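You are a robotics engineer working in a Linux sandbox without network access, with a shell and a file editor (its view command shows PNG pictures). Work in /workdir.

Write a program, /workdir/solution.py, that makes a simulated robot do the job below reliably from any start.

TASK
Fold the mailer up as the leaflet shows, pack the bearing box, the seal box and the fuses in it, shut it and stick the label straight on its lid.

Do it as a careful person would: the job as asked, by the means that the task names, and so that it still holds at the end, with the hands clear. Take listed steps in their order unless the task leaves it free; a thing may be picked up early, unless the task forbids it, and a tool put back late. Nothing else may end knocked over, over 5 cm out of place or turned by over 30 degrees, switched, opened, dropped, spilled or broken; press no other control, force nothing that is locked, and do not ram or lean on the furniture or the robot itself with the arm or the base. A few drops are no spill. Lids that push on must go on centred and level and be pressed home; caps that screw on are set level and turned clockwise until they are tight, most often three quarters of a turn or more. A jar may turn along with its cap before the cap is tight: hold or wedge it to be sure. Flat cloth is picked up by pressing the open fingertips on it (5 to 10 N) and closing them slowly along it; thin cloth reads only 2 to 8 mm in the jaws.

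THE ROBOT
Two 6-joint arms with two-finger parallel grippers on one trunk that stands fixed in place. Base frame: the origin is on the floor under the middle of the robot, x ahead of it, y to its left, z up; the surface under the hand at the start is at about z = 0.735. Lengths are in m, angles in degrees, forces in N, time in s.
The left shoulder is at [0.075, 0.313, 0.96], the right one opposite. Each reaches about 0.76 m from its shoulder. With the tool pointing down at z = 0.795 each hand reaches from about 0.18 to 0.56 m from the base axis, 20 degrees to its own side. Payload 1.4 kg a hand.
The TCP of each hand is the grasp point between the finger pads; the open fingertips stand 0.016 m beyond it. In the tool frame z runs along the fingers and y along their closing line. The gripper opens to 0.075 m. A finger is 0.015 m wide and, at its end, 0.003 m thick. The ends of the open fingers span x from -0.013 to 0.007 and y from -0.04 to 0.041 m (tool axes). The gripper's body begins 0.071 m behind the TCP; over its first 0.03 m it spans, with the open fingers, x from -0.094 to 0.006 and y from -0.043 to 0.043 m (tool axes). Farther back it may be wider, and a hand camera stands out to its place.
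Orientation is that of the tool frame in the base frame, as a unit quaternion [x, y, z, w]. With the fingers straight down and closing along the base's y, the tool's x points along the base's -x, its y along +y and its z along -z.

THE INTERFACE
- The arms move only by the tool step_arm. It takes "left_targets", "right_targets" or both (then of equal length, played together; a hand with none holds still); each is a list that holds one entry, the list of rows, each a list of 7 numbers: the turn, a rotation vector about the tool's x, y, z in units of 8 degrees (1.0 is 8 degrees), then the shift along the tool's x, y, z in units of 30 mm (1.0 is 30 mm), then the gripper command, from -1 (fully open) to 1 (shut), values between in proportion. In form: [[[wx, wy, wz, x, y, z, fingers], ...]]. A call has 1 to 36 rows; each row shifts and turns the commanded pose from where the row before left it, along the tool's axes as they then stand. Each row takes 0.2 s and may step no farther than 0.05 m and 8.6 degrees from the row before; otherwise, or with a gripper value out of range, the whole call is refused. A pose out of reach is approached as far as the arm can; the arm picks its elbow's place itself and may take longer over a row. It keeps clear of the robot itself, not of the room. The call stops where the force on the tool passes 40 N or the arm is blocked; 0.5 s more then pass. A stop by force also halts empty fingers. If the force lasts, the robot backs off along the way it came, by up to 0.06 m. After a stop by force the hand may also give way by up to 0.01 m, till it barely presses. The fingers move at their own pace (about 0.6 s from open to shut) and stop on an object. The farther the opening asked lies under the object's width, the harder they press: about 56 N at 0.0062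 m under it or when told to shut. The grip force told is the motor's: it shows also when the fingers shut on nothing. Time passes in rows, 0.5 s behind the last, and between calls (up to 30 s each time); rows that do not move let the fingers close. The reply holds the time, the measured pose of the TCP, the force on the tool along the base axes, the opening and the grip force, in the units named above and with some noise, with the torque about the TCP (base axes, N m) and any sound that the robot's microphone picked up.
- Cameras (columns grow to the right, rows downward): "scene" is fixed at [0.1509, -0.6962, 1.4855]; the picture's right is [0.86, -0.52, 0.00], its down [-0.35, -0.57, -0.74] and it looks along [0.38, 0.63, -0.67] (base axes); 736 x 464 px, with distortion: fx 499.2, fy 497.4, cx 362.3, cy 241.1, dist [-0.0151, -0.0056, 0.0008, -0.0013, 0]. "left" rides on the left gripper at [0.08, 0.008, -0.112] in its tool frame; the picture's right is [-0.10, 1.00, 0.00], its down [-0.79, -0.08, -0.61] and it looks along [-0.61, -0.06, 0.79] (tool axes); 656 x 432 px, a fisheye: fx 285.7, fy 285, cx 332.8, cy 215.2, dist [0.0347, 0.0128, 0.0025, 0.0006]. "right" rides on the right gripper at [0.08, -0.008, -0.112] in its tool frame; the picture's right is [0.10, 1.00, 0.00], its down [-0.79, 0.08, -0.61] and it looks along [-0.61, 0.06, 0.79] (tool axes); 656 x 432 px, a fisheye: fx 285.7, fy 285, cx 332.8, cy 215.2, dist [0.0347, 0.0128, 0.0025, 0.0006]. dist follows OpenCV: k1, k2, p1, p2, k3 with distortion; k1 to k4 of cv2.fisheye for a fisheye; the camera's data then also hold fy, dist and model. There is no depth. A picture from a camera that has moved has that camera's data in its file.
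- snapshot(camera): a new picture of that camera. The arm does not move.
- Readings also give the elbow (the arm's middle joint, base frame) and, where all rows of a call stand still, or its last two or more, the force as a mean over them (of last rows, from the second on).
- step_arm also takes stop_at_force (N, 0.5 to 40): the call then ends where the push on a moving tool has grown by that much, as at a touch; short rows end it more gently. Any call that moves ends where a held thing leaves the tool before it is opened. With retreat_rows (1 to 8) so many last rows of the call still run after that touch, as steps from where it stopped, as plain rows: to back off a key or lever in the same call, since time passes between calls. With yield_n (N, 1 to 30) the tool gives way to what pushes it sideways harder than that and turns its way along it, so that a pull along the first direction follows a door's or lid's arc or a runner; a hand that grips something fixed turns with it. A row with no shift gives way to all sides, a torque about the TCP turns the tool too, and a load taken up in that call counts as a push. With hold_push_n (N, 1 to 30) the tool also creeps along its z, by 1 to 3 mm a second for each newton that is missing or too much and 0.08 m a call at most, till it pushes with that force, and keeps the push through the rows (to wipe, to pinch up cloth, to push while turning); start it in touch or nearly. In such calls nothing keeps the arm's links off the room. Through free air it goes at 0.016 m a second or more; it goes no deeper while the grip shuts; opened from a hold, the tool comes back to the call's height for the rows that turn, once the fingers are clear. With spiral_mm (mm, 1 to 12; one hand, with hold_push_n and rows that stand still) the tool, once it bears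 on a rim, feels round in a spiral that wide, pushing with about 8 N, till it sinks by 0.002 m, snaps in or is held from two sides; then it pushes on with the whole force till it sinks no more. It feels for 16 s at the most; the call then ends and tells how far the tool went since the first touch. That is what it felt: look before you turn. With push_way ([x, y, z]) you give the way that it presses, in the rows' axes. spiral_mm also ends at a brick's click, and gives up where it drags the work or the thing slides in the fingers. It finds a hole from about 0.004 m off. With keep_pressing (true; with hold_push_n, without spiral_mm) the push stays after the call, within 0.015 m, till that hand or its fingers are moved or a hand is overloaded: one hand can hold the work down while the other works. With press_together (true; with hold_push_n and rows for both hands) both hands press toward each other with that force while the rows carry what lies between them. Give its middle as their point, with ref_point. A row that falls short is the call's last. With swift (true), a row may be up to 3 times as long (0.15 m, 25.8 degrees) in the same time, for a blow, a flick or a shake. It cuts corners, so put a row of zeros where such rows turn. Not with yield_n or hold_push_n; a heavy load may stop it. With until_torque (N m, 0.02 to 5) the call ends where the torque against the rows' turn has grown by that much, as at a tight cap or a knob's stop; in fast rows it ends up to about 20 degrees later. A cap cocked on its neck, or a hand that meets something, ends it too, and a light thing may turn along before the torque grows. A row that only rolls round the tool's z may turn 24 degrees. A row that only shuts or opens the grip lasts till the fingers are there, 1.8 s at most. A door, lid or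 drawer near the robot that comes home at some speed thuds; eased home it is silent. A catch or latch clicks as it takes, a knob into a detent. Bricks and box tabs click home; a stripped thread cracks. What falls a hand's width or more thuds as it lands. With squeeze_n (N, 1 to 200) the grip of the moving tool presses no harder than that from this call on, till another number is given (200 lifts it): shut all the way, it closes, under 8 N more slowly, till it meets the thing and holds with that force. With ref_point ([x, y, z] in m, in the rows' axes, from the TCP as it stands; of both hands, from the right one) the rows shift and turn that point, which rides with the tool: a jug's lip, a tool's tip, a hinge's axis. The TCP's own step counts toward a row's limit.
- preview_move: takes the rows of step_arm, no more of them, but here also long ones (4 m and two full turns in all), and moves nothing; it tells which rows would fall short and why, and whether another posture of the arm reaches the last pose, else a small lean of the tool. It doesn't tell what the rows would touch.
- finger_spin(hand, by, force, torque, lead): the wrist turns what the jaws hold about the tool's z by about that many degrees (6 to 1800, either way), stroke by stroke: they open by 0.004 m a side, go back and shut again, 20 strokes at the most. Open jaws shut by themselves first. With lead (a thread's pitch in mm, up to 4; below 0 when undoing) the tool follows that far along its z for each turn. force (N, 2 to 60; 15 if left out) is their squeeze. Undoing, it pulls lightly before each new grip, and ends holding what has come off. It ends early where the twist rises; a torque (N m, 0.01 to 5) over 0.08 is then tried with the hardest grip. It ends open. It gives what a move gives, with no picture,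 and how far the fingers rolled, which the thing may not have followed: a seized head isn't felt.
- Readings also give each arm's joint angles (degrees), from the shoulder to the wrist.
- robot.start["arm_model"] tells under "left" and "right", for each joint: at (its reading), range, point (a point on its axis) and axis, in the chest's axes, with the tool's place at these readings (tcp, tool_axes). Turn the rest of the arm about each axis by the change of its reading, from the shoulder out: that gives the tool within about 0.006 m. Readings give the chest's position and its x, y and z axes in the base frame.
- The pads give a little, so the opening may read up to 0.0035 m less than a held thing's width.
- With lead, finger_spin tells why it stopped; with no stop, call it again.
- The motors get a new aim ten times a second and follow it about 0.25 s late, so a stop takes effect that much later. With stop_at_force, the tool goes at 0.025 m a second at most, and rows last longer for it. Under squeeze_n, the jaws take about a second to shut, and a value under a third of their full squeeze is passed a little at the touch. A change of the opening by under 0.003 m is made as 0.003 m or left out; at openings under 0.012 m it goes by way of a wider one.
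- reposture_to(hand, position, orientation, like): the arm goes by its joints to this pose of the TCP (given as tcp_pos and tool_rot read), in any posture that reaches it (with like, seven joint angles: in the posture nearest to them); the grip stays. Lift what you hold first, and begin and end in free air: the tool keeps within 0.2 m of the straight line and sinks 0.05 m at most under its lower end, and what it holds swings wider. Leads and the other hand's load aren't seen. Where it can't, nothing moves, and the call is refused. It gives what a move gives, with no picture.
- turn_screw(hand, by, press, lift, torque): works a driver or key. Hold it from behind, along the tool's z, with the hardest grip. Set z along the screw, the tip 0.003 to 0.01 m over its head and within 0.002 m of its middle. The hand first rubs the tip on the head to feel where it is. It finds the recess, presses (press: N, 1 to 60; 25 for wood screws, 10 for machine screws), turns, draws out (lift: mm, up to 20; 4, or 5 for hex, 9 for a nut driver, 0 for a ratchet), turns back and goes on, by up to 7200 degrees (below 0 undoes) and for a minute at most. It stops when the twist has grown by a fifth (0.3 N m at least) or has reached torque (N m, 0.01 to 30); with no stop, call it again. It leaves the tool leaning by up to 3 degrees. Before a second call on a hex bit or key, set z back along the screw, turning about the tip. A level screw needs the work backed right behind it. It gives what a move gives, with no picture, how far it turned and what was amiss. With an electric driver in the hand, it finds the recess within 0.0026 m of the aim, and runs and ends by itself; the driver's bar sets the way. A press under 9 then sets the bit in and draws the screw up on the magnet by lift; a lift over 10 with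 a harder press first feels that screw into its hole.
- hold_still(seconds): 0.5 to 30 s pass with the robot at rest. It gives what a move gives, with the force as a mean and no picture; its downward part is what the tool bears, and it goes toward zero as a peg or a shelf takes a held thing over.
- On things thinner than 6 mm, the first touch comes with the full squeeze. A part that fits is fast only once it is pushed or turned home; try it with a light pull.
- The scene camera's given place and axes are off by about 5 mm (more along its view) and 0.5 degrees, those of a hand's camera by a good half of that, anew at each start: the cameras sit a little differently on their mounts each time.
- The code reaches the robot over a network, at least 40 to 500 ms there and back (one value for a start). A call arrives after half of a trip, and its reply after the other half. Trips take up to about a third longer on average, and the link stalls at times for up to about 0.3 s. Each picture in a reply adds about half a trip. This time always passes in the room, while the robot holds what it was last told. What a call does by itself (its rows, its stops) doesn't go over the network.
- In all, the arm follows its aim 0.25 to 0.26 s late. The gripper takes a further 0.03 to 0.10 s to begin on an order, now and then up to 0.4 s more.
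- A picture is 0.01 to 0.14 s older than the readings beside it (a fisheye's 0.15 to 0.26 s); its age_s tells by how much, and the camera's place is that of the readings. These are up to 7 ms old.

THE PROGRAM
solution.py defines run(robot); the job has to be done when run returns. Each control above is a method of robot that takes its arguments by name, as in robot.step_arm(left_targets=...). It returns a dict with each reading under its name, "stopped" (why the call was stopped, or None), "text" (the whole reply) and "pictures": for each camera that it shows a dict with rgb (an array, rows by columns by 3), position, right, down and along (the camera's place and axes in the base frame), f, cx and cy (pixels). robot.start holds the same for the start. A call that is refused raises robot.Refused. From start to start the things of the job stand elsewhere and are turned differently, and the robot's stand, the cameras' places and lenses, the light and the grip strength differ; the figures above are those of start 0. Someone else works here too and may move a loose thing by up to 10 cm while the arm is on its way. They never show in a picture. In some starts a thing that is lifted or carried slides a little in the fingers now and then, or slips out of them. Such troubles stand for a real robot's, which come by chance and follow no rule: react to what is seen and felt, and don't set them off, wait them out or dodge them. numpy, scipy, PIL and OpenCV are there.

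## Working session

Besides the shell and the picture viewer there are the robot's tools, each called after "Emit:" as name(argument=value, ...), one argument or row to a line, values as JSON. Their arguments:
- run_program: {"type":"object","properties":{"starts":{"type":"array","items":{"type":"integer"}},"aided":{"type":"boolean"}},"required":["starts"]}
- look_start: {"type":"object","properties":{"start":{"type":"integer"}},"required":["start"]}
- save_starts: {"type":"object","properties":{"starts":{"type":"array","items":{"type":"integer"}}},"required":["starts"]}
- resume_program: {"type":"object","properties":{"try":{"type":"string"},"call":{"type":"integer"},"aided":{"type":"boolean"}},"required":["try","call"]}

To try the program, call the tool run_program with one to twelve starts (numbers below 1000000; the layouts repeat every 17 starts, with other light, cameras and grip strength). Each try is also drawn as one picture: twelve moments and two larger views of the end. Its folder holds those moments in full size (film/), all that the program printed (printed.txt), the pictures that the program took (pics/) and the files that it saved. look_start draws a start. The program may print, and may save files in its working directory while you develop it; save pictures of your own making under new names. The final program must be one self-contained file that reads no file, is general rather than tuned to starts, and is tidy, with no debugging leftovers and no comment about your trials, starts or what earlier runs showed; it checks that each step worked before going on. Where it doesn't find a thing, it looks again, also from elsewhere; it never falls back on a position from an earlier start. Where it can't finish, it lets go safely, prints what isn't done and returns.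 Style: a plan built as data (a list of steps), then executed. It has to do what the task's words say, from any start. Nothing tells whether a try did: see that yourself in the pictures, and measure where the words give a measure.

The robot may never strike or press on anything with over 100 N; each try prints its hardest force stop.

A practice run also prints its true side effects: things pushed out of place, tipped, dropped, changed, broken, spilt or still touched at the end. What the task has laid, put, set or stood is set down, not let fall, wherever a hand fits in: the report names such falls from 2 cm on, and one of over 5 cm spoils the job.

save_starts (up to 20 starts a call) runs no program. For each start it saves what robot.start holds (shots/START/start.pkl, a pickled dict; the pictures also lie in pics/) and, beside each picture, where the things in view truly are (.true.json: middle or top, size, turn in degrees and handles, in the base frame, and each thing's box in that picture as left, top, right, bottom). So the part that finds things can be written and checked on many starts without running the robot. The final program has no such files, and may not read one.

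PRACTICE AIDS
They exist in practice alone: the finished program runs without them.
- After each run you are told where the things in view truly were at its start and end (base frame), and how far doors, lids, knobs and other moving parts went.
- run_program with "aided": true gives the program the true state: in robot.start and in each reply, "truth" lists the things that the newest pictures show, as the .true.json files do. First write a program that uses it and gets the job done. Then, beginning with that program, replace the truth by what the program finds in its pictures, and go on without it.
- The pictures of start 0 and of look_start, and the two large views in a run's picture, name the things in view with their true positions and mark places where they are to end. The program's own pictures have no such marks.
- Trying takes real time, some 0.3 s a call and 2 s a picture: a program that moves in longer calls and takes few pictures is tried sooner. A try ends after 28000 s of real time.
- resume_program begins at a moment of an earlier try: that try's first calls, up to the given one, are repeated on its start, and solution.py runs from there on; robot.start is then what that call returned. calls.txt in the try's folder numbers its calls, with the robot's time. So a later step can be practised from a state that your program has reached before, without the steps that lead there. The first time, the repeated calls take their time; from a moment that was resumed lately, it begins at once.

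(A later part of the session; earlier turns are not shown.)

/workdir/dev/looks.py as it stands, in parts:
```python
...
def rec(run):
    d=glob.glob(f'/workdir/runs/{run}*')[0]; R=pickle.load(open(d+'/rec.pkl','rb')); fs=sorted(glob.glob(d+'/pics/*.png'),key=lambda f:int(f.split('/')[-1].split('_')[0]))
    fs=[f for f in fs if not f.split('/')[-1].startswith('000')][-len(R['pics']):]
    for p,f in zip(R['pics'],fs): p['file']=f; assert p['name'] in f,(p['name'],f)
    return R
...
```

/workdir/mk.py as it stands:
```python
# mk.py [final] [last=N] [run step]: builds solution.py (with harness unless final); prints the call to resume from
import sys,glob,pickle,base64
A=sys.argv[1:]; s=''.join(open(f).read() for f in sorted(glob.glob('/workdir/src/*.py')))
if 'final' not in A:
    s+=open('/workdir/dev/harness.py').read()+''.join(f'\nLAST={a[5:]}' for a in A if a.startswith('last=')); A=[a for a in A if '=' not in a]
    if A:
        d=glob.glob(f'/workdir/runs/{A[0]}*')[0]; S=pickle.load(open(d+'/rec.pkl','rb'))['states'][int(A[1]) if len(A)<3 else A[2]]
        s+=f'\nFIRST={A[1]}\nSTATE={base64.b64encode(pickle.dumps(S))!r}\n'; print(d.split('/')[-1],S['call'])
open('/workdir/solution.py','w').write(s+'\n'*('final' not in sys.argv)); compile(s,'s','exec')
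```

Emit:
run_program(
  starts=[10,6,9,11,12,1],
  aided=true,
)

```text
start 10: the program ran to its end; ended at 1671 s after 668 calls; force stops 1, the hardest at 40 N; side effects: none; picture: runs/085_start10/film.png
truly, at the start (base frame, m): mailer middle [0.454, 0.063, 0.736], turned -85.0 degrees; bearing box middle [0.583, 0.346, 0.753], turned -51.0 degrees; mailer inside top [0.458, 0.063, 0.738], turned -85.0 degrees; seal box middle [0.659, 0.385, 0.758], turned -62.0 degrees; fuses middle [0.735, 0.425, 0.755], turned -52.0 degrees; label middle [0.533, -0.298, 0.81], turned -113.0 degrees; mailer right front ear middle [0.38, -0.059, 0.736], turned to -0.0 degrees (shut 90.0, open 0.0); mailer front wall middle [0.369, 0.055, 0.736], turned to 0.0 degrees (shut 90.0, open 0.0); mailer right outer wall middle [0.465, -0.059, 0.736], turned to -0.0 degrees (shut 90.0, open 0.0); mailer right wall top middle [0.468, -0.092, 0.736], turned to 0.0 degrees (shut 90.0, open 0.0); mailer right inner wall middle [0.471, -0.123, 0.736], turned to 0.0 degrees (shut 90.0, open 0.0); mailer right back ear middle [0.548, -0.044, 0.736], turned to 0.0 degrees (shut 90.0, open 0.0); mailer left front ear middle [0.36, 0.169, 0.736], turned to -0.0 degrees (shut 90.0, open 0.0); mailer back wall middle [0.539, 0.07, 0.736], turned to -0.0 degrees (shut 90.0, open 0.0); mailer left outer wall middle [0.443, 0.185, 0.736], turned to -0.0 degrees (shut 90.0, open 0.0); mailer right lid wing middle [0.633, -0.025, 0.736], turned to 0.0 degrees (shut 90.0, open 0.0)
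truly, at the end (base frame, m): label middle [0.395, -0.053, 0.794], turned -87.0 degrees; mailer right wall top middle [0.4, -0.144, 0.795], turned to 82.7 degrees (shut 90.0, open 0.0); mailer left wall top middle [0.389, 0.036, 0.795], turned to 81.8 degrees (shut 90.0, open 0.0); mailer right outer wall middle [0.4, -0.147, 0.766], turned to 89.6 degrees (shut 90.0, open 0.0); mailer left outer wall middle [0.388, 0.04, 0.766], turned to 89.6 degrees (shut 90.0, open 0.0); mailer right inner wall middle [0.399, -0.14, 0.767], turned to 96.5 degrees (shut 90.0, open 0.0); mailer left inner wall middle [0.389, 0.032, 0.767], turned to 97.5 degrees (shut 90.0, open 0.0); label feeder middle [0.572, -0.315, 0.772], turned -113.0 degrees; mailer lid middle [0.395, -0.054, 0.792], turned to 91.2 degrees (shut 90.0, open 0.0); mailer front wall middle [0.337, -0.057, 0.765], turned to 89.3 degrees (shut 90.0, open 0.0); mailer tuck flap middle [0.34, -0.057, 0.764], turned to 88.3 degrees (shut 90.0, open 0.0); mailer back wall middle [0.45, -0.05, 0.766], turned to 91.2 degrees (shut 90.0, open 0.0); spares board middle [0.659, 0.385, 0.739], turned -55.0 degrees
truly, parts that move: mailer right front ear turns from 90 (shut) to 0 (open) degrees: -0 at the start, -70.5 to 157.1 on the way, 89.5 at the end; mailer front wall turns from 90 (shut) to 0 (open) degrees: 0 at the start, -0.3 to 158.6 on the way, 89.3 at the end; mailer right outer wall turns from 90 (shut) to 0 (open) degrees: -0 at the start, -0 to 90.4 on the way, 89.6 at the end; mailer right wall top turns from 90 (shut) to 0 (open) degrees: 0 at the start, 0 to 99.1 on the way, 82.7 at the end; mailer right inner wall turns from 90 (shut) to 0 (open) degrees: 0 at the start, 0 to 99.4 on the way, 96.5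 at the end; mailer right back ear turns from 90 (shut) to 0 (open) degrees: 0 at the start, 0 to 155.2 on the way, 89.5 at the end; mailer left front ear turns from 90 (shut) to 0 (open) degrees: -0 at the start, -70.5 to 166.3 on the way, 89.5 at the end; mailer back wall turns from 90 (shut) to 0 (open) degrees: -0 at the start, -0.1 to 92.4 on the way, 91.2 at the end
reached all cpu 87

start 6: the program ran to its end; ended at 1584 s after 567 calls; force stops 1, the hardest at 40 N; side effects: none; picture: runs/085_start6/film.png
truly, at the start (base frame, m): mailer middle [0.439, -0.142, 0.736], turned -107.0 degrees; bearing box middle [0.41, 0.249, 0.753], turned -31.0 degrees; mailer inside top [0.443, -0.144, 0.738], turned -107.0 degrees; seal box middle [0.469, 0.312, 0.758], turned -42.0 degrees; fuses middle [0.527, 0.375, 0.755], turned -32.0 degrees; label middle [0.41, -0.443, 0.81], turned -107.0 degrees; mailer left front ear middle [0.391, -0.008, 0.736], turned to -0.0 degrees (shut 90.0, open 0.0); mailer front wall middle [0.357, -0.118, 0.736], turned to 0.0 degrees (shut 90.0, open 0.0); mailer right front ear middle [0.325, -0.228, 0.736], turned to -0.0 degrees (shut 90.0, open 0.0); mailer left inner wall middle [0.493, 0.036, 0.736], turned to 0.0 degrees (shut 90.0, open 0.0); mailer left wall top middle [0.483, 0.006, 0.736], turned to 0.0 degrees (shut 90.0, open 0.0); mailer left outer wall middle [0.474, -0.025, 0.736], turned to -0.0 degrees (shut 90.0, open 0.0); mailer right outer wall middle [0.404, -0.26, 0.736], turned to -0.0 degrees (shut 90.0, open 0.0); mailer right wall top middle [0.394, -0.291, 0.736], turned to 0.0 degrees (shut 90.0, open 0.0); spares board middle [0.469, 0.312, 0.739], turned -35.0 degrees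; mailer right inner wall middle [0.385, -0.321, 0.736], turned to 0.0 degrees (shut 90.0, open 0.0)
truly, at the end (base frame, m): label middle [0.406, -0.046, 0.794], turned -82.0 degrees; label feeder middle [0.452, -0.455, 0.772], turned -107.0 degrees; mailer left wall top middle [0.392, 0.044, 0.795], turned to 79.9 degrees (shut 90.0, open 0.0); spares board middle [0.469, 0.312, 0.739], turned -35.0 degrees; mailer right wall top middle [0.419, -0.135, 0.795], turned to 82.2 degrees (shut 90.0, open 0.0); mailer left outer wall middle [0.392, 0.047, 0.766], turned to 89.6 degrees (shut 90.0, open 0.0); mailer right outer wall middle [0.42, -0.138, 0.766], turned to 89.6 degrees (shut 90.0, open 0.0); mailer left inner wall middle [0.393, 0.04, 0.767], turned to 99.3 degrees (shut 90.0, open 0.0); mailer right inner wall middle [0.419, -0.131, 0.767], turned to 97.0 degrees (shut 90.0, open 0.0); mailer lid middle [0.406, -0.045, 0.792], turned to 91.2 degrees (shut 90.0, open 0.0); mailer front wall middle [0.35, -0.054, 0.765], turned to 89.3 degrees (shut 90.0, open 0.0); mailer tuck flap middle [0.353, -0.053, 0.764], turned to 88.3 degrees (shut 90.0, open 0.0); mailer back wall middle [0.461, -0.037, 0.766], turned to 91.2 degrees (shut 90.0, open 0.0)
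truly, parts that move: mailer left front ear turns from 90 (shut) to 0 (open) degrees: -0 at the start, -53.2 to 166 on the way, 89.5 at the end; mailer front wall turns from 90 (shut) to 0 (open) degrees: 0 at the start, -0.1 to 153.4 on the way, 89.3 at the end; mailer right front ear turns from 90 (shut) to 0 (open) degrees: -0 at the start, -53.2 to 157.3 on the way, 89.5 at the end; mailer left inner wall turns from 90 (shut) to 0 (open) degrees: 0 at the start, 0 to 112.4 on the way, 99.3 at the end; mailer left wall top turns from 90 (shut) to 0 (open) degrees: 0 at the start, 0 to 84 on the way, 79.9 at the end; mailer left outer wall turns from 90 (shut) to 0 (open) degrees: -0 at the start, -0 to 90.4 on the way, 89.6 at the end; mailer right outer wall turns from 90 (shut) to 0 (open) degrees: -0 at the start, -0 to 90.4 on the way, 89.6 at the end; mailer right wall top turns from 90 (shut) to 0 (open) degrees: 0 at the start, 0 to 98.8 on the way, 82.2 at the end
reached all cpu 69

start 9: the program ran to its end; ended at 1503 s after 547 calls; force stops 0; side effects: none; picture: runs/085_start9/film.png
truly, at the start (base frame, m): mailer middle [0.339, -0.245, 0.736], turned -114.0 degrees; bearing box middle [0.48, 0.079, 0.753], turned -15.0 degrees; mailer inside top [0.343, -0.247, 0.738], turned -114.0 degrees; seal box middle [0.519, 0.156, 0.758], turned -26.0 degrees; fuses middle [0.558, 0.232, 0.755], turned -16.0 degrees; label middle [0.373, -0.547, 0.81], turned -118.0 degrees; mailer front wall middle [0.261, -0.211, 0.736], turned to 0.0 degrees (shut 90.0, open 0.0); mailer back wall middle [0.418, -0.279, 0.736], turned to -0.0 degrees (shut 90.0, open 0.0); mailer left outer wall middle [0.388, -0.133, 0.736], turned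 to -0.0 degrees (shut 90.0, open 0.0); mailer left front ear middle [0.308, -0.106, 0.736], turned to -0.0 degrees (shut 90.0, open 0.0); mailer right outer wall middle [0.29, -0.357, 0.736], turned to -0.0 degrees (shut 90.0, open 0.0); mailer right front ear middle [0.216, -0.316, 0.736], turned to -0.0 degrees (shut 90.0, open 0.0); mailer left wall top middle [0.401, -0.103, 0.736], turned to 0.0 degrees (shut 90.0, open 0.0); mailer left back ear middle [0.462, -0.174, 0.736], turned to 0.0 degrees (shut 90.0, open 0.0); mailer right back ear middle [0.37, -0.384, 0.736], turned to 0.0 degrees (shut 90.0, open 0.0); mailer right wall top middle [0.277, -0.387, 0.736], turned to 0.0 degrees (shut 90.0, open 0.0)
truly, at the end (base frame, m): label middle [0.428, -0.094, 0.794], turned -93.0 degrees; mailer right wall top middle [0.417, -0.186, 0.795], turned to 84.1 degrees (shut 90.0, open 0.0); mailer left wall top middle [0.426, -0.006, 0.795], turned to 82.5 degrees (shut 90.0, open 0.0); spares board middle [0.519, 0.156, 0.739], turned -19.0 degrees; mailer right outer wall middle [0.417, -0.189, 0.766], turned to 89.5 degrees (shut 90.0, open 0.0); mailer left outer wall middle [0.426, -0.002, 0.766], turned to 89.6 degrees (shut 90.0, open 0.0); mailer right inner wall middle [0.418, -0.182, 0.767], turned to 95.2 degrees (shut 90.0, open 0.0); mailer left inner wall middle [0.426, -0.01, 0.767], turned to 96.8 degrees (shut 90.0, open 0.0); label feeder middle [0.411, -0.567, 0.772], turned -118.0 degrees; mailer lid middle [0.422, -0.096, 0.792], turned to 91.4 degrees (shut 90.0, open 0.0); mailer front wall middle [0.365, -0.093, 0.765], turned to 89.4 degrees (shut 90.0, open 0.0); mailer back wall middle [0.477, -0.098, 0.766], turned to 91.0 degrees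 (shut 90.0, open 0.0)
truly, parts that move: mailer front wall turns from 90 (shut) to 0 (open) degrees: 0 at the start, 0 to 145.9 on the way, 89.4 at the end; mailer back wall turns from 90 (shut) to 0 (open) degrees: -0 at the start, -0 to 91.7 on the way, 91 at the end; mailer left outer wall turns from 90 (shut) to 0 (open) degrees: -0 at the start, -0 to 90.4 on the way, 89.6 at the end; mailer left front ear turns from 90 (shut) to 0 (open) degrees: -0 at the start, -26.4 to 165.2 on the way, 89.5 at the end; mailer right outer wall turns from 90 (shut) to 0 (open) degrees: -0 at the start, -0 to 90.4 on the way, 89.5 at the end; mailer right front ear turns from 90 (shut) to 0 (open) degrees: -0 at the start, -26.4 to 154.1 on the way, 89.5 at the end; mailer left wall top turns from 90 (shut) to 0 (open) degrees: 0 at the start, 0 to 98.2 on the way, 82.5 at the end; mailer left back ear turns from 90 (shut) to 0 (open) degrees: 0 at the start, 0 to 172 on the way, 89.5 at the end
reached all cpu 73

start 11: the program ran to its end; ended at 1402 s after 565 calls; force stops 1, the hardest at 40 N; side effects: none; picture: runs/085_start11/film.png
truly, at the start (base frame, m): mailer middle [0.468, -0.093, 0.736], turned -69.0 degrees; bearing box middle [0.54, 0.306, 0.753], turned -159.0 degrees; mailer inside top [0.472, -0.092, 0.738], turned -69.0 degrees; seal box middle [0.554, 0.221, 0.758], turned -170.0 degrees; fuses middle [0.568, 0.136, 0.755], turned -160.0 degrees; label middle [0.407, -0.498, 0.81], turned -78.0 degrees; mailer front wall middle [0.389, -0.123, 0.736], turned to 0.0 degrees (shut 90.0, open 0.0); mailer right front ear middle [0.43, -0.23, 0.736], turned to -0.0 degrees (shut 90.0, open 0.0); mailer left front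 ear middle [0.349, -0.016, 0.736], turned to -0.0 degrees (shut 90.0, open 0.0); mailer right outer wall middle [0.512, -0.208, 0.736], turned to -0.0 degrees (shut 90.0, open 0.0); mailer right wall top middle [0.523, -0.238, 0.736], turned to 0.0 degrees (shut 90.0, open 0.0); mailer left outer wall middle [0.425, 0.021, 0.736], turned to -0.0 degrees (shut 90.0, open 0.0); mailer right inner wall middle [0.534, -0.268, 0.736], turned to 0.0 degrees (shut 90.0, open 0.0); mailer back wall middle [0.549, -0.063, 0.736], turned to -0.0 degrees (shut 90.0, open 0.0); mailer left wall top middle [0.414, 0.052, 0.736], turned to 0.0 degrees (shut 90.0, open 0.0); mailer right back ear middle [0.588, -0.171, 0.736], turned to 0.0 degrees (shut 90.0, open 0.0)
truly, at the end (base frame, m): mailer middle [0.417, -0.038, 0.736], turned -81.0 degrees; label middle [0.412, -0.038, 0.794], turned -81.0 degrees; mailer left wall top middle [0.402, 0.051, 0.795], turned to 82.4 degrees (shut 90.0, open 0.0); mailer right wall top middle [0.431, -0.127, 0.795], turned to 81.5 degrees (shut 90.0, open 0.0); mailer left outer wall middle [0.401, 0.054, 0.766], turned to 89.6 degrees (shut 90.0, open 0.0); label feeder middle [0.449, -0.489, 0.772], turned -78.0 degrees; mailer right outer wall middle [0.432, -0.131, 0.766], turned to 89.6 degrees (shut 90.0, open 0.0); mailer left inner wall middle [0.403, 0.047, 0.767], turned to 96.8 degrees (shut 90.0, open 0.0); mailer right inner wall middle [0.431, -0.124, 0.767], turned to 97.7 degrees (shut 90.0, open 0.0); spares board middle [0.554, 0.221, 0.739], turned -163.0 degrees; mailer lid middle [0.417, -0.038, 0.792], turned to 91.3 degrees (shut 90.0, open 0.0); mailer front wall middle [0.361, -0.048, 0.765], turned to 89.3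 degrees (shut 90.0, open 0.0); mailer tuck flap middle [0.364, -0.047, 0.764], turned to 88.3 degrees (shut 90.0, open 0.0)
truly, parts that move: mailer front wall turns from 90 (shut) to 0 (open) degrees: 0 at the start, 0 to 147.9 on the way, 89.3 at the end; mailer right front ear turns from 90 (shut) to 0 (open) degrees: -0 at the start, -31.8 to 155.8 on the way, 89.5 at the end; mailer left front ear turns from 90 (shut) to 0 (open) degrees: -0 at the start, -31.8 to 166.9 on the way, 89.5 at the end; mailer right outer wall turns from 90 (shut) to 0 (open) degrees: -0 at the start, -0 to 90.4 on the way, 89.6 at the end; mailer right wall top turns from 90 (shut) to 0 (open) degrees: 0 at the start, 0 to 99.6 on the way, 81.5 at the end; mailer left outer wall turns from 90 (shut) to 0 (open) degrees: -0 at the start, -0.1 to 90.5 on the way, 89.6 at the end; mailer right inner wall turns from 90 (shut) to 0 (open) degrees: 0 at the start, 0 to 98.8 on the way, 97.7 at the end; mailer back wall turns from 90 (shut) to 0 (open) degrees: -0 at the start, -0 to 91.5 on the way, 91.1 at the end
reached all cpu 76

start 12: the program ran to its end; ended at 1616 s after 647 calls; force stops 0; side effects: none; picture: runs/085_start12/film.png
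truly, at the start (base frame, m): mailer middle [0.391, -0.077, 0.736], turned -119.0 degrees; bearing box middle [0.249, 0.307, 0.753], turned -106.0 degrees; mailer inside top [0.394, -0.079, 0.738], turned -119.0 degrees; seal box middle [0.324, 0.267, 0.758], turned -117.0 degrees; fuses middle [0.4, 0.226, 0.755], turned -107.0 degrees; label middle [0.315, -0.449, 0.81], turned -84.0 degrees; mailer front wall middle [0.316, -0.036, 0.736], turned to 0.0 degrees (shut 90.0, open 0.0); mailer right front ear middle [0.262, -0.137, 0.736], turned to -0.0 degrees (shut 90.0, open 0.0); spares board middle [0.324, 0.267, 0.739], turned -110.0 degrees; mailer left front ear middle [0.372, 0.064, 0.736], turned to -0.0 degrees (shut 90.0, open 0.0); mailer right outer wall middle [0.332, -0.184, 0.736], turned to -0.0 degrees (shut 90.0, open 0.0); mailer right wall top middle [0.316, -0.213, 0.736], turned to 0.0 degrees (shut 90.0, open 0.0); mailer right inner wall middle [0.301, -0.241, 0.736], turned to 0.0 degrees (shut 90.0, open 0.0); mailer left wall top middle [0.466, 0.059, 0.736], turned to 0.0 degrees (shut 90.0, open 0.0); mailer left inner wall middle [0.481, 0.086, 0.736], turned to 0.0 degrees (shut 90.0, open 0.0); mailer left outer wall middle [0.45, 0.03, 0.736], turned to -0.0 degrees (shut 90.0, open 0.0)
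truly, at the end (base frame, m): label middle [0.414, -0.052, 0.794], turned -85.0 degrees; label feeder middle [0.358, -0.445, 0.772], turned -84.0 degrees; spares board middle [0.324, 0.267, 0.739], turned -110.0 degrees; mailer left wall top middle [0.402, 0.042, 0.795], turned to 81.6 degrees (shut 90.0, open 0.0); mailer right wall top middle [0.417, -0.138, 0.795], turned to 83.0 degrees (shut 90.0, open 0.0); mailer left outer wall middle [0.402, 0.045, 0.766], turned to 89.6 degrees (shut 90.0, open 0.0); mailer right outer wall middle [0.418, -0.141, 0.766], turned to 89.6 degrees (shut 90.0, open 0.0); mailer left inner wall middle [0.402, 0.038, 0.767], turned to 97.6 degrees (shut 90.0, open 0.0); mailer right inner wall middle [0.417, -0.134, 0.767], turned to 96.3 degrees (shut 90.0, open 0.0); mailer lid middle [0.41, -0.048, 0.792], turned to 91.3 degrees (shut 90.0, open 0.0); mailer front wall middle [0.353, -0.053, 0.765], turned to 89.4 degrees (shut 90.0, open 0.0); mailer tuck flap middle [0.356, -0.052, 0.764], turned to 88.2 degrees (shut 90.0, open 0.0)
truly, parts that move: mailer front wall turns from 90 (shut) to 0 (open) degrees: 0 at the start, 0 to 157.9 on the way, 89.4 at the end; mailer right front ear turns from 90 (shut) to 0 (open) degrees: -0 at the start, -68.2 to 156 on the way, 89.5 at the end; mailer left front ear turns from 90 (shut) to 0 (open) degrees: -0 at the start, -68.2 to 169.3 on the way, 89.5 at the end; mailer right outer wall turns from 90 (shut) to 0 (open) degrees: -0 at the start, -0 to 90.4 on the way, 89.6 at the end; mailer right wall top turns from 90 (shut) to 0 (open) degrees: 0 at the start, 0 to 98.9 on the way, 83 at the end; mailer right inner wall turns from 90 (shut) to 0 (open) degrees: 0 at the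 start, 0 to 99.5 on the way, 96.3 at the end; mailer left wall top turns from 90 (shut) to 0 (open) degrees: 0 at the start, 0 to 85.2 on the way, 81.6 at the end; mailer left inner wall turns from 90 (shut) to 0 (open) degrees: 0 at the start, 0 to 115 on the way, 97.6 at the end
reached all cpu 74

start 1: the program ran to its end; ended at 1400 s after 556 calls; force stops 1, the hardest at 40 N; side effects: none; picture: runs/085_start1/film.png
truly, at the start (base frame, m): mailer middle [0.297, -0.127, 0.736], turned -89.0 degrees; bearing box middle [0.47, 0.338, 0.753], turned -153.0 degrees; mailer inside top [0.301, -0.127, 0.738], turned -89.0 degrees; seal box middle [0.492, 0.255, 0.758], turned -164.0 degrees; fuses middle [0.514, 0.172, 0.755], turned -154.0 degrees; label middle [0.333, -0.483, 0.81], turned -59.0 degrees; mailer front wall middle [0.212, -0.129, 0.736], turned to 0.0 degrees (shut 90.0, open 0.0); mailer back wall middle [0.382, -0.125, 0.736], turned to -0.0 degrees (shut 90.0, open 0.0); mailer right outer wall middle [0.3, -0.25, 0.736], turned to -0.0 degrees (shut 90.0, open 0.0); mailer right front ear middle [0.215, -0.244, 0.736], turned to -0.0 degrees (shut 90.0, open 0.0); mailer right back ear middle [0.384, -0.24, 0.736], turned to 0.0 degrees (shut 90.0, open 0.0); mailer left outer wall middle [0.294, -0.005, 0.736], turned to -0.0 degrees (shut 90.0, open 0.0); mailer right wall top middle [0.3, -0.282, 0.736], turned to 0.0 degrees (shut 90.0, open 0.0); mailer left front ear middle [0.21, -0.014, 0.736], turned to -0.0 degrees (shut 90.0, open 0.0); mailer left back ear middle [0.378, -0.011, 0.736], turned to 0.0 degrees (shut 90.0, open 0.0); mailer left wall top middle [0.293, 0.028, 0.736], turned to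 0.0 degrees (shut 90.0, open 0.0)
truly, at the end (base frame, m): label middle [0.399, -0.073, 0.794], turned -87.0 degrees; label feeder middle [0.37, -0.461, 0.772], turned -59.0 degrees; spares board middle [0.492, 0.255, 0.739], turned -157.0 degrees; mailer right wall top middle [0.404, -0.149, 0.795], turned to 82.9 degrees (shut 90.0, open 0.0); mailer left wall top middle [0.391, 0.031, 0.795], turned to 77.9 degrees (shut 90.0, open 0.0); mailer right outer wall middle [0.404, -0.152, 0.766], turned to 89.6 degrees (shut 90.0, open 0.0); mailer right inner wall middle [0.404, -0.145, 0.767], turned to 96.3 degrees (shut 90.0, open 0.0); mailer left outer wall middle [0.391, 0.035, 0.766], turned to 89.6 degrees (shut 90.0, open 0.0); mailer left inner wall middle [0.391, 0.028, 0.767], turned to 101.3 degrees (shut 90.0, open 0.0); mailer lid middle [0.398, -0.059, 0.792], turned to 91.4 degrees (shut 90.0, open 0.0); mailer front wall middle [0.341, -0.063, 0.765], turned to 89.4 degrees (shut 90.0, open 0.0); mailer tuck flap middle [0.344, -0.062, 0.764], turned to 88.1 degrees (shut 90.0, open 0.0); mailer back wall middle [0.453, -0.055, 0.766], turned to 91.0 degrees (shut 90.0, open 0.0); mailer leaflet middle [0.744, -0.164, 0.868], turned -103.0 degrees
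truly, parts that move: mailer front wall turns from 90 (shut) to 0 (open) degrees: 0 at the start, 0 to 157.3 on the way, 89.4 at the end; mailer back wall turns from 90 (shut) to 0 (open) degrees: -0 at the start, -0 to 91.4 on the way, 91 at the end; mailer right outer wall turns from 90 (shut) to 0 (open) degrees: -0 at the start, -0 to 90.4 on the way, 89.6 at the end; mailer right front ear turns from 90 (shut) to 0 (open) degrees: -0 at the start, -66.1 to 155.4 on the way, 89.5 at the end; mailer right back ear turns from 90 (shut) to 0 (open) degrees: 0 at the start, -0.1 to 159.2 on the way, 89.5 at the end; mailer left outer wall turns from 90 (shut) to 0 (open) degrees: -0 at the start, -0 to 90.4 on the way, 89.6 at the end; mailer right wall top turns from 90 (shut) to 0 (open) degrees: 0 at the start, 0 to 99.5 on the way, 82.9 at the end; mailer left front ear turns from 90 (shut) to 0 (open) degrees: -0 at the start, -66.1 to 170 on the way, 89.5 at the end
reached all cpu 70
```

```bash
cd /workdir; cp -r src tmp/src_085; cat lga; for s in 10 6 9 11 12 1; do ./lga 085_start$s; done
```

```text
#!/bin/bash
for d in /workdir/runs/$1*; do W=99999 /workdir/lg $(basename $d) | sed 's/\(#[0-9]*\)\[[0-9]*\] @[-0-9,]*/\1/g; s/glance/gl/g; /^$/d' | cut -c1-${W:-1300}; done
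== 085_start10
# survey[63] M-5,-1,-0 dz-1,-0 edge 333 bb:0,-3,0,-1 sb:5,1,0,0 f:-1,-3,0,-0 l:3,-1,0,0 >>[86] STOP r9 (right): 40 N #0 fw=13 #1 fw=94 lfe=-38 rfe=-38 #2 rbe=24 #3 rbe=82 #4 bw=41 lbe=89 #5 lfe=90 #6 rfe=81 #7 row=16 #8 low=15 gl[348] row=1(17) gl[384] row=0(8) gl[389] liw=28(70) lwt=59(35) >>[397] !CLICKS insp[404] liw=99(107) #9 low=90 >>[430] !CLICKS insp[438] rfe=90(97) rbe=90(101) #10 row=90 saw[441] bb:-3,0,0,-0 #11 bb@2,41,11,-1 t0 saw[462] sb:1,-3,0,-2 #12 sb@20,-22,16,0 t0 saw[520] f:5,-3,0,3 #13 f@-26,-29,13,0 t0 #14 rlw=94 #15 llw=94 #16 tf=52 insp[605] l=92(99) #17 l=92 insp[613] l=92(103) #18 l=92 gl[615] l=92(103) gl[617] l=92(103) saw[628] l:5,-1,0,-0 #19 l@0,0,58,-1 t2 #20 l=91 l@1,1,58,0 t2 
== 085_start6
# survey[63] M0,3,-0 dz-1,-1 edge 278 bb:3,-1,0,-0 f:-2,-3,0,0 #0 fw=15 #1 fw=91 lfe=-26 rfe=-26 #2 rbe=17 #3 rbe=82 #4 bw=40 lbe=90 #5 lfe=91 #6 rfe=82 #7 row=16 #8 low=16 gl[258] row=3(17) gl[294] row=3(10) gl[299] liw=43(72) lwt=51(35) >>[308] STOP r19 (left): 40 N >>[312] !CLICKS #9 low=90 >>[339] !CLICKS insp[347] rwt=82(35) riw=97(86) rbe=90(98) #10 row=90 #11 bb@1,40,11,-90 t0 gl[378] M0,-4,0 saw[389] sb:-1,-1,0,3 #12 sb@22,-23,16,-90 t0 saw[392] f:-3,-1,0,-0 gl[399] M1,-4,0 saw[410] f:3,-4,0,1 #13 f@-22,-30,13,0 t0 #14 rlw=95 #15 llw=96 #16 tf=53 #17 l=92 #18 l=92 saw[540] l:4,-1,0,-0 #19 l@-1,-1,58,-1 t2 #20 l=91 l@-1,-1,58,-1 t2 
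== 085_start9
# survey[63] M3,1,-0 dz0,-0 edge 173 sb:2,-3,0,-1 f:-3,-2,0,0 l:3,1,0,1 #0 fw=19 #1 fw=86 lfe=-12 rfe=-12 #2 rbe=15 #3 rbe=83 #4 bw=42 lbe=91 #5 lfe=90 #6 rfe=81 #7 row=16 #8 low=16 gl[286] row=4(17) >>[297] !CLICKS #9 low=90 >>[332] !CLICKS insp[340] rfe=90(80) #10 row=90 #11 bb@7,35,11,0 t0 #12 sb@22,-28,16,-90 t0 saw[385] f:-3,1,0,1 saw[403] f:-3,0,0,2 #13 f@-20,-33,13,1 t0 #14 rlw=96 #15 llw=97 #16 tf=52 #17 l=92 #18 l=92 saw[520] l:6,-1,0,0 #19 l@6,2,58,0 t2 #20 l=91 l@6,2,58,0 t2 
== 085_start11
# survey[64] M4,5,1 dz-1,-0 edge 273 bb:-1,3,0,-1 >>[87] STOP r9 (right): 40 N #0 fw=13 #1 fw=88 lfe=-15 rfe=-15 #2 rbe=18 #3 rbe=83 #4 bw=40 lbe=88 #5 lfe=90 #6 rfe=81 #7 row=15 #8 low=16 gl[262] row=5(16) >>[272] !CLICKS insp[279] lfe=90(80) #9 low=90 >>[295] !CLICKS insp[302] rfe=90(82) #10 row=90 saw[307] bb:2,3,0,-1 #11 bb@3,40,11,-90 t0 saw[328] sb:4,1,0,-2 #12 sb@23,-26,16,-2 t0 saw[364] f:2,-3,0,-1 gl[369] M-1,-4,-0 #13 f@-22,-30,13,0 t0 #14 rlw=94 #15 llw=95 #16 tf=51 >>[488] STOP r2 (right): the held thing left the tool #17 l=92 #18 l=92 #19 l@-4,1,58,0 t2 #20 l=91 l@-5,1,58,0 t2 
== 085_start12
# survey[63] M5,-3,-0 dz0,-0 edge 178 #0 fw=22 #1 fw=93 lfe=-35 rfe=-35 #2 rbe=18 #3 rbe=83 #4 bw=42 lbe=90 #5 lfe=90 #6 rfe=81 #7 row=15 #8 low=16 gl[265] row=5(13) >>[313] STOP r9 (left): the held thing left the tool gl[343] row=0(13) gl[348] row=0(13) lwt=54(35) liw=41(62) >>[357] !CLICKS #9 low=90 >>[392] !CLICKS insp[400] rfe=90(81) #10 row=90 saw[403] bb:-1,-3,0,0 saw[421] bb:-1,2,0,3 #11 bb@7,36,11,89 t0 #12 sb@25,-29,16,-90 t0 saw[463] f:-5,2,0,2 #13 f@-23,-32,13,0 t0 #14 rlw=94 #15 llw=95 gl[523] M0,-4,0 #16 tf=51 #17 l=92 #18 l=92 saw[620] l:4,1,0,1 #19 l@3,-5,59,0 t2 #20 l=91 l@3,-5,58,0 t2 
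== 
/workdir/runs/085_start12/log.txt:# survey[63] M5,-3,-0 dz0,-0 edge 178 /workdir/runs/085_start12/log.txt:#0 fw=22 /workdir/runs/085_start12/log.txt:#1 fw=93 lfe=-35 rfe=-35 /workdir/runs/085_start12/log.txt:#2 rbe=18 /workdir/runs/085_start12/log.txt:#3 rbe=83 /workdir/runs/085_start12/log.txt:#4 bw=42 lbe=90 /workdir/runs/085_start12/log.txt:#5 lfe=90 /workdir/runs/085_start12/log.txt:#6 rfe=81 /workdir/runs/085_start12/log.txt:#7 row=15 /workdir/runs/085_start12/log.txt:#8 low=16 /workdir/runs/085_start12/log.txt: gl[265] row=5(13) /workdir/runs/085_start12/log.txt: >>[313] STOP r9 (left): the held thing left the tool /workdir/runs/085_start12/log.txt: gl[343] row=0(13) /workdir/runs/085_start12/log.txt: gl[348] row=0(13) lwt=54(35) liw=41(62) /workdir/runs/085_start12/log.txt: >>[357] !CLICKS /workdir/runs/085_start12/log.txt:#9 low=90 /workdir/runs/085_start12/log.txt: >>[392] !CLICKS /workdir/runs/085_start12/log.txt: insp[400] rfe=90(81) /workdir/runs/085_start12/log.txt:#10 row=90 /workdir/runs/085_start12/log.txt: saw[403] bb:-1,-3,0,0 /workdir/runs/085_start12/log.txt: saw[421] bb:-1,2,0,3 /workdir/runs/085_start12/log.txt:#11 bb@7,36,11,89 t0 /workdir/runs/085_start12/log.txt:#12 sb@25,-29,16,-90 t0 /workdir/runs/085_start12/log.txt: saw[463] f:-5,2,0,2 /workdir/runs/0
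== 085_start10
# survey[63] M-5,-1,-0 dz-1,-0 edge 333 bb:0,-3,0,-1 sb:5,1,0,0 f:-1,-3,0,-0 l:3,-1,0,0 >>[86] STOP r9 (right): 40 N #0 fw=13 #1 fw=94 lfe=-38 rfe=-38 #2 rbe=24 #3 rbe=82 #4 bw=41 lbe=89 #5 lfe=90 #6 rfe=81 #7 row=16 #8 low=15 gl[348] row=1(17) gl[384] row=0(8) gl[389] liw=28(70) lwt=59(35) >>[397] !CLICKS insp[404] liw=99(107) #9 low=90 >>[430] !CLICKS insp[438] rfe=90(97) rbe=90(101) #10 row=90 saw[441] bb:-3,0,0,-0 #11 bb@2,41,11,-1 t0 saw[462] sb:1,-3,0,-2 #12 sb@20,-22,16,0 t0 saw[520] f:5,-3,0,3 #13 f@-26,-29,13,0 t0 #14 rlw=94 #15 llw=94 #16 tf=52 insp[605] l=92(99) #17 l=92 insp[613] l=92(103) #18 l=92 gl[615] l=92(103) gl[617] l=92(103) saw[628] l:5,-1,0,-0 #19 l@0,0,58,-1 t2 #20 l=91 l@1,1,58,0 t2 
== 085_start11
# survey[64] M4,5,1 dz-1,-0 edge 273 bb:-1,3,0,-1 >>[87] STOP r9 (right): 40 N #0 fw=13 #1 fw=88 lfe=-15 rfe=-15 #2 rbe=18 #3 rbe=83 #4 bw=40 lbe=88 #5 lfe=90 #6 rfe=81 #7 row=15 #8 low=16 gl[262] row=5(16) >>[272] !CLICKS insp[279] lfe=90(80) #9 low=90 >>[295] !CLICKS insp[302] rfe=90(82) #10 row=90 saw[307] bb:2,3,0,-1 #11 bb@3,40,11,-90 t0 saw[328] sb:4,1,0,-2 #12 sb@23,-26,16,-2 t0 saw[364] f:2,-3,0,-1 gl[369] M-1,-4,-0 #13 f@-22,-30,13,0 t0 #14 rlw=94 #15 llw=95 #16 tf=51 >>[488] STOP r2 (right): the held thing left the tool #17 l=92 #18 l=92 #19 l@-4,1,58,0 t2 #20 l=91 l@-5,1,58,0 t2 
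== 085_start12
# survey[63] M5,-3,-0 dz0,-0 edge 178 #0 fw=22 #1 fw=93 lfe=-35 rfe=-35 #2 rbe=18 #3 rbe=83 #4 bw=42 lbe=90 #5 lfe=90 #6 rfe=81 #7 row=15 #8 low=16 gl[265] row=5(13) >>[313] STOP r9 (left): the held thing left the tool gl[343] row=0(13) gl[348] row=0(13) lwt=54(35) liw=41(62) >>[357] !CLICKS #9 low=90 >>[392] !CLICKS insp[400] rfe=90(81) #10 row=90 saw[403] bb:-1,-3,0,0 saw[421] bb:-1,2,0,3 #11 bb@7,36,11,89 t0 #12 sb@25,-29,16,-90 t0 saw[463] f:-5,2,0,2 #13 f@-23,-32,13,0 t0 #14 rlw=94 #15 llw=95 gl[523] M0,-4,0 #16 tf=51 #17 l=92 #18 l=92 saw[620] l:4,1,0,1 #19 l@3,-5,59,0 t2 #20 l=91 l@3,-5,58,0 t2 basename: extra operand ‘/workdir/runs’
Try 'basename --help' for more information.
grep: /workdir/runs/085_start1: Is a directory
grep: /workdir/runs/085_start10: Is a directory
grep: /workdir/runs/085_start11: Is a directory
```

View /workdir/runs/085_start1/film.png

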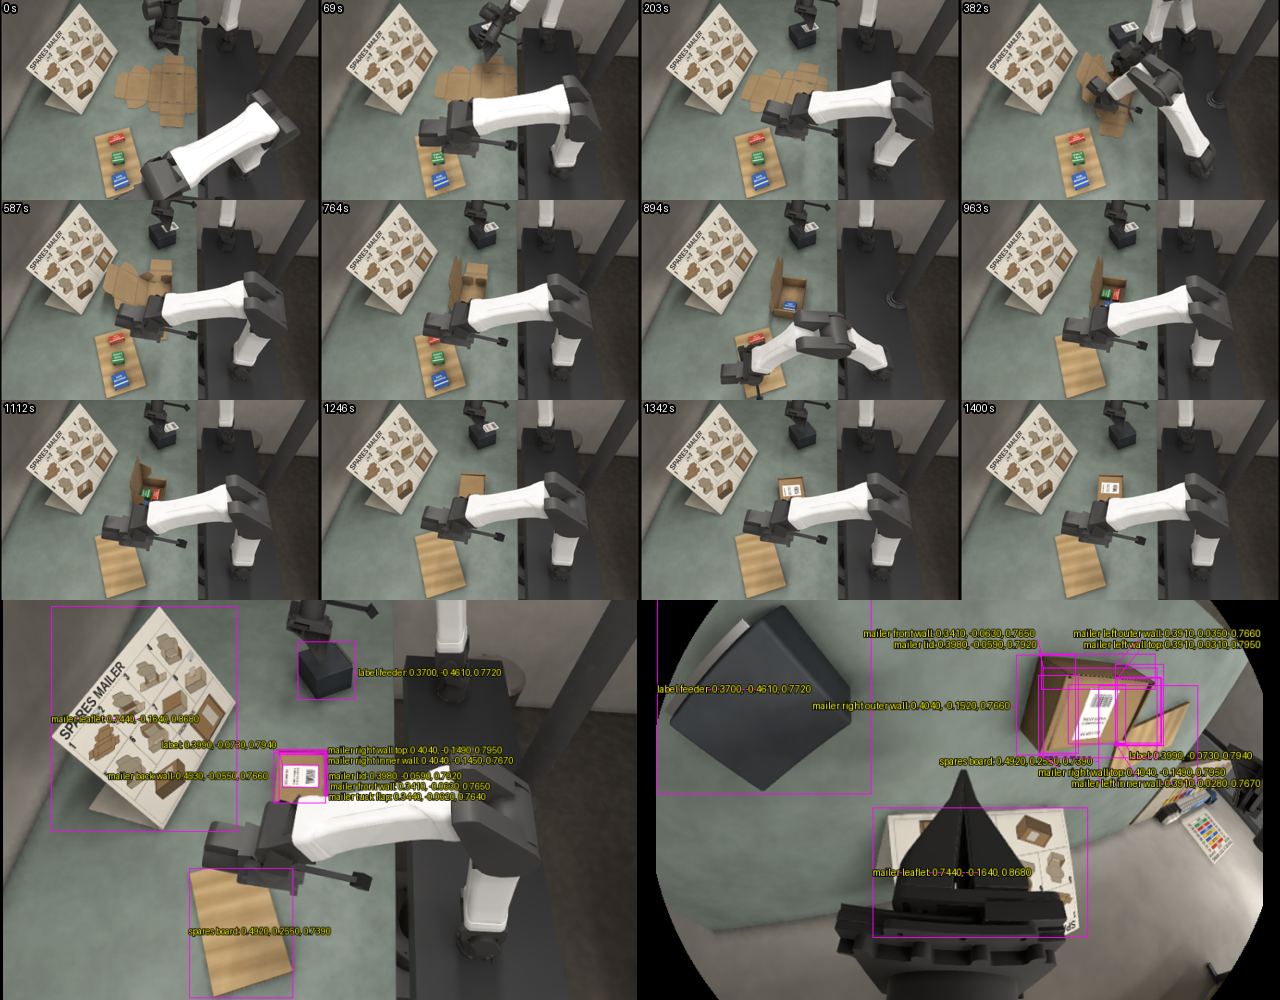

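```bash
cd /workdir; sed -i 's|^f=.*|f=$(ls -d /workdir/runs/$1* \| head -1)/log.txt|' lg; sed -i 's|for d in /workdir/runs/\$1\*;|for d in $(ls -d /workdir/runs/$1 2>/dev/null \|\| ls -d /workdir/runs/$1*);|' lga; sed -i "s/glob.glob(f'\/workdir\/runs\/{run}\*')\[0\]/sorted(glob.glob(f'\/workdir\/runs\/{run}*'))[0]/g" dev/looks.py; grep -n glob mk.py tf dev/cal.py | cut -c1-160; ./lga 085_start1; ./lgs 085_start1 19 | tail -12; cat lgr; ./lgr 085_start6 9 | head -30
```

```text
mk.py:2:import sys,glob,pickle,base64
mk.py:3:A=sys.argv[1:]; s=''.join(open(f).read() for f in sorted(glob.glob('/workdir/src/*.py')))
mk.py:7:        d=glob.glob(f'/workdir/runs/{A[0]}*')[0]; S=pickle.load(open(d+'/rec.pkl','rb'))['states'][int(A[1]) if len(A)<3 else A[2]]
tf:3:import sys,glob,pickle
tf:4:R=pickle.load(open(glob.glob(f'/workdir/runs/{sys.argv[1]}*/rec.pkl')[0],'rb')); last=None
dev/cal.py:5:    global picture_blank,find_piece
== 085_start1
# survey[63] M-4,-1,-1 dz0,-1 edge 183 bb:5,0,0,-0 sb:4,0,0,0 f:-3,1,0,0 >>[84] STOP r1 (right): 40 N #0 fw=18 #1 fw=93 lfe=-34 rfe=-34 #2 rbe=17 #3 rbe=84 #4 bw=41 lbe=88 #5 lfe=91 #6 rfe=81 #7 row=15 #8 low=16 gl[274] row=5(16) gl[304] lbe=90(80) >>[306] !CLICKS #9 low=90 >>[328] !CLICKS insp[336] rfe=90(81) #10 row=90 saw[339] bb:0,-5,0,0 saw[341] bb:0,-4,0,0 saw[357] bb:-3,-1,0,3 #11 bb@-1,41,11,89 t0 saw[360] sb:0,-4,0,-0 saw[362] sb:3,-5,0,-2 #12 sb@28,-23,16,0 t0 saw[381] f:-3,-1,0,-1 saw[399] f:-5,2,0,2 #13 f@-20,-28,13,1 t0 #14 rlw=95 #15 llw=94 gl[449] M1,-6,-0 #16 tf=51 #17 l=92 #18 l=92 saw[516] l:5,-1,0,-0 #19 l@0,-15,58,-1 t2 #20 l=91 l@1,-14,58,-1 t2 
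[506] l5,62,60 d8,4,-1 F-3,-2,-8 w0.0 r0,-60,59 d-13,1,-1 F4,0,-6 w0.0
[507] l1,57,61 d4,-1,-0 F-3,-2,-6 w0.0 r15,-63,60 d1,-2,-1 F4,1,-6 w0.0 M6,-2,7
[508] l0,57,60 d4,-1,-0 F-4,-2,-5 w0.0 r15,-63,60 d2,-2,-1 F4,1,-7 w0.0 M6,-2,7
[509] l4,63,87 d3,3,-3 F0,0,-0 w0.0 r0,-60,89 d-1,0,-2 F0,0,-0 w0.0
saw[516] l:5,-1,0,-0
[517] r-158,-410,78 d2,3,1 F-1,-1,1 w29.9
[518] r-144,-402,156 d2,5,1 F-1,-2,1 w0.2
[523] r-29,7,72 d1,5,2 F-3,-2,3 w0.2
[525] l16,3,62 d7,1,1 F-1,-2,-14 w0.0
[527] r-75,4,111 d-1,2,1 F-2,-1,3 w24.8
[528] l13,5,98 d4,3,-3 F0,-2,-2 w0.0
9[533] @393,-42,12  l@0,-15,58,-1 t2
#!/bin/bash
# lgr run step: the rolling hand's calls of a lock step
DROP='[lr][fb]e' /workdir/lgs $1 $2 1 99 | sed 's/\(w[0-9.]*\) [lr][-0-9,]* d[-0-9,]* F[-0-9,]* w[0-9.]*/\1/; s/ row=[0-9] / /' | sed -n '/,-\?12[0-9],[89][0-9] /,$p' | sed -n "${3:-1},${4:-14}p"
[260] l-18,124,88 d0,-2,2 F0,-2,-1 w0.0 low=69 row=2
[261] l-20,75,84 d-2,-5,4 F1,-3,-4 w19.8 liw=15 lwt=31 low=90 row=3
[262] l-18,67,79 d0,-7,7 F1,-1,-3 w44.1 liw=13 lwt=51 low=90 row=4
[263] l-15,78,73 d3,-2,6 F1,-4,-5 w22.4 liw=9 lwt=52 low=90 row=6
[264] l-11,75,59 d7,-3,-1 F2,-1,-12 w25.8 liw=55 lwt=69 low=90 row=6
[266] l-11,66,55 d7,-2,7 F1,-1,-4 w28.9 liw=52 lwt=71 low=89 row=6
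[267] l-13,68,16 d5,-2,-2 F-1,1,-0 w26.2 liw=89 lwt=73 low=89 row=6
[268] l-16,91,13 d2,1,-5 F-1,1,1 w14.1 M-4,1,2 liw=108 lwt=69 row=6
[269] l-18,91,23 d0,1,7 F7,1,-25 w9.1 R27 M-4,1,1 liw=112 lwt=68 row=6
[270] l-17,90,24 d1,0,6 F1,0,-2 w14.4 M-4,1,1 lwt=68 row=6
[271] l-16,89,15 d2,-1,-1 F-1,1,0 w28.5 M-4,1,1 lwt=62 row=6
[272] l-17,92,14 d1,2,-4 F-1,1,0 w14.1 M-4,1,1 liw=112 lwt=65 row=6
[273] l-18,92,22 d0,2,6 F7,1,-26 w8.7 R27 M-4,2,1 liw=112 lwt=68 row=6
[274] l-18,90,23 d0,0,5 F1,0,-2 w14.1 M-4,2,1 liw=107 lwt=66 row=6
```

```bash
cd /workdir; sed -i "s/d=glob.glob(f'\/workdir\/runs\/{A\[0\]}\*')\[0\]/d=sorted(glob.glob(f'\/workdir\/runs\/{A[0]}*'))[0]/" mk.py; sed -i "s/glob.glob(f'\/workdir\/runs\/{sys.argv\[1\]}\*\/rec.pkl')\[0\]/sorted(glob.glob(f'\/workdir\/runs\/{sys.argv[1]}*\/rec.pkl'))[0]/" tf; for r in 085_start10 085_start12 085_start1 085_start9 085_start11 084_start3; do echo == $r L; ./lgr $r 9 3 8 | sed 's/ M[-0-9,]*//; s/ [lr]ow=[-0-9]*//g'; done; for r in 085_start10 085_start6; do echo == $r R; ./lgr $r 10 3 8| sed 's/ M[-0-9,]*//; s/ [lr]ow=[-0-9]*//g'; done
```

```text
== 085_start10 L
[352] l-21,67,77 d-3,-7,5 F1,-1,-4 w45.4 liw=24 lwt=39
[353] l-17,75,74 d1,-5,7 F1,-3,-4 w21.8 liw=18 lwt=42
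[354] l-13,73,61 d5,-5,1 F3,-2,-14 w25.2 liw=49 lwt=69
[356] l-12,64,53 d6,-4,5 F1,-1,-5 w28.7 liw=52 lwt=73
[357] l-13,68,15 d5,-2,-3 F-1,1,-0 w26.2 liw=89 lwt=75
[358] l-14,93,12 d4,3,-6 F-2,1,2 w13.9 liw=109 lwt=69
== 085_start12 L
[269] l-21,68,78 d-3,-6,6 F1,-1,-4 w44.4 lwt=51 liw=8
[270] l-18,76,74 d0,-4,7 F1,-4,-5 w22.1 lwt=49
[271] l-16,74,57 d2,-4,-3 F2,-1,-12 w25.7 lwt=69 liw=63
[273] l-16,65,51 d2,-3,3 F0,0,-2 w28.3 lwt=69 liw=60
[274] l-17,71,13 d1,1,-5 F-1,2,2 w28.6 lwt=73 liw=95
[275] l-16,93,11 d2,3,-7 F-2,2,3 w14.2 lwt=69 liw=109
== 085_start1 L
[278] l-21,66,76 d-3,-8,4 F1,0,-3 w44.2 lwt=58 liw=9
[279] l-17,77,72 d1,-3,5 F1,-3,-4 w22.5 lwt=59
[280] l-14,74,55 d4,-4,-5 F1,1,-9 w26.0 lwt=68 liw=70
[282] l-15,65,51 d3,-3,3 F0,0,-2 w29.0 lwt=67 liw=63
[283] l-16,69,14 d2,-1,-4 F-1,1,-0 w26.2 lwt=76 liw=88
[284] l-17,92,12 d1,2,-6 F-1,1,1 w14.3 lwt=71 liw=108
== 085_start9 L
[290] l-18,67,82 d0,-7,10 F1,-3,-5 w45.8 lwt=46 liw=13
[291] l-16,76,77 d2,-4,10 F1,-5,-5 w22.6 lwt=45 liw=9
[292] l-14,77,60 d4,-1,0 F3,-3,-15 w26.6 lwt=93 liw=21
[294] l-13,65,55 d5,-3,7 F1,-2,-5 w29.1 lwt=98 liw=18
[295] l-11,65,20 d7,-5,2 F0,2,-2 w26.7 lwt=98 liw=61
[296] l-14,87,16 d4,-3,-2 F0,1,-2 w14.2 lwt=70 liw=108
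== 085_start11 L
[266] l-24,64,75 d-6,-10,3 F1,1,-1 w45.6 lwt=59 liw=10
[267] l-20,75,70 d-2,-5,3 F1,-2,-2 w22.2 lwt=62
[268] l-18,72,57 d0,-6,-3 F2,0,-10 w26.0 lwt=100 liw=20
[270] l-13,69,52 d5,1,4 F1,-2,-6 w29.0 lwt=100 liw=32
[271] l-14,63,18 d4,-7,-0 F0,1,-2 w28.2 lwt=99 liw=59
>[272] !CLICKS
== 084_start3 L
[335] l-17,68,78 d1,-6,6 F1,-1,-3 w45.6 liw=9 lwt=52
[336] l-14,76,74 d4,-4,7 F1,-4,-4 w22.6 lwt=50
[337] l-13,75,58 d5,-3,-2 F2,-2,-12 w26.4 liw=20 lwt=99
[339] l-12,71,52 d6,3,4 F1,-2,-6 w30.1 liw=36 lwt=100 llw=7
[340] l10,71,39 d28,1,21 F0,-2,-8 w27.0 liw=61 lwt=98
[341] l12,81,38 d30,-9,20 F-1,0,-5 w16.7 liw=68 lwt=94
== 085_start10 R
[423] r-19,-70,79 d-1,4,7 F1,1,-4 w45.7 rwt=52 riw=9
[424] r-16,-78,75 d2,2,8 F1,4,-5 w22.6 rwt=50 riw=7
[425] r-15,-79,58 d3,-1,-2 F2,2,-12 w26.2 rwt=99 riw=21
[427] r-13,-69,55 d5,-1,7 F2,3,-7 w29.2 rwt=93 riw=24
[428] r-13,-68,20 d5,2,2 F0,-1,-2 w27.9 rwt=98 riw=60
[429] r-19,-93,17 d-1,-3,-1 F0,0,-2 w14.1
== 085_start6 R
[332] r-16,-68,78 d2,6,6 F0,-1,-2 w44.5 rwt=55 riw=9
[333] r-13,-78,73 d5,2,6 F0,3,-3 w22.0 rwt=54 riw=7
[334] r-11,-78,57 d7,0,-3 F1,1,-11 w25.5 rwt=98 riw=26
[336] r-11,-66,51 d7,2,3 F-1,0,-1 w28.5 rwt=99 riw=22
[337] r-12,-68,18 d6,2,0 F0,-1,-2 w27.0 rwt=99 riw=60
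[338] r-18,-92,14 d0,-2,-4 F0,0,-1 w14.1 rwt=69 riw=109
```

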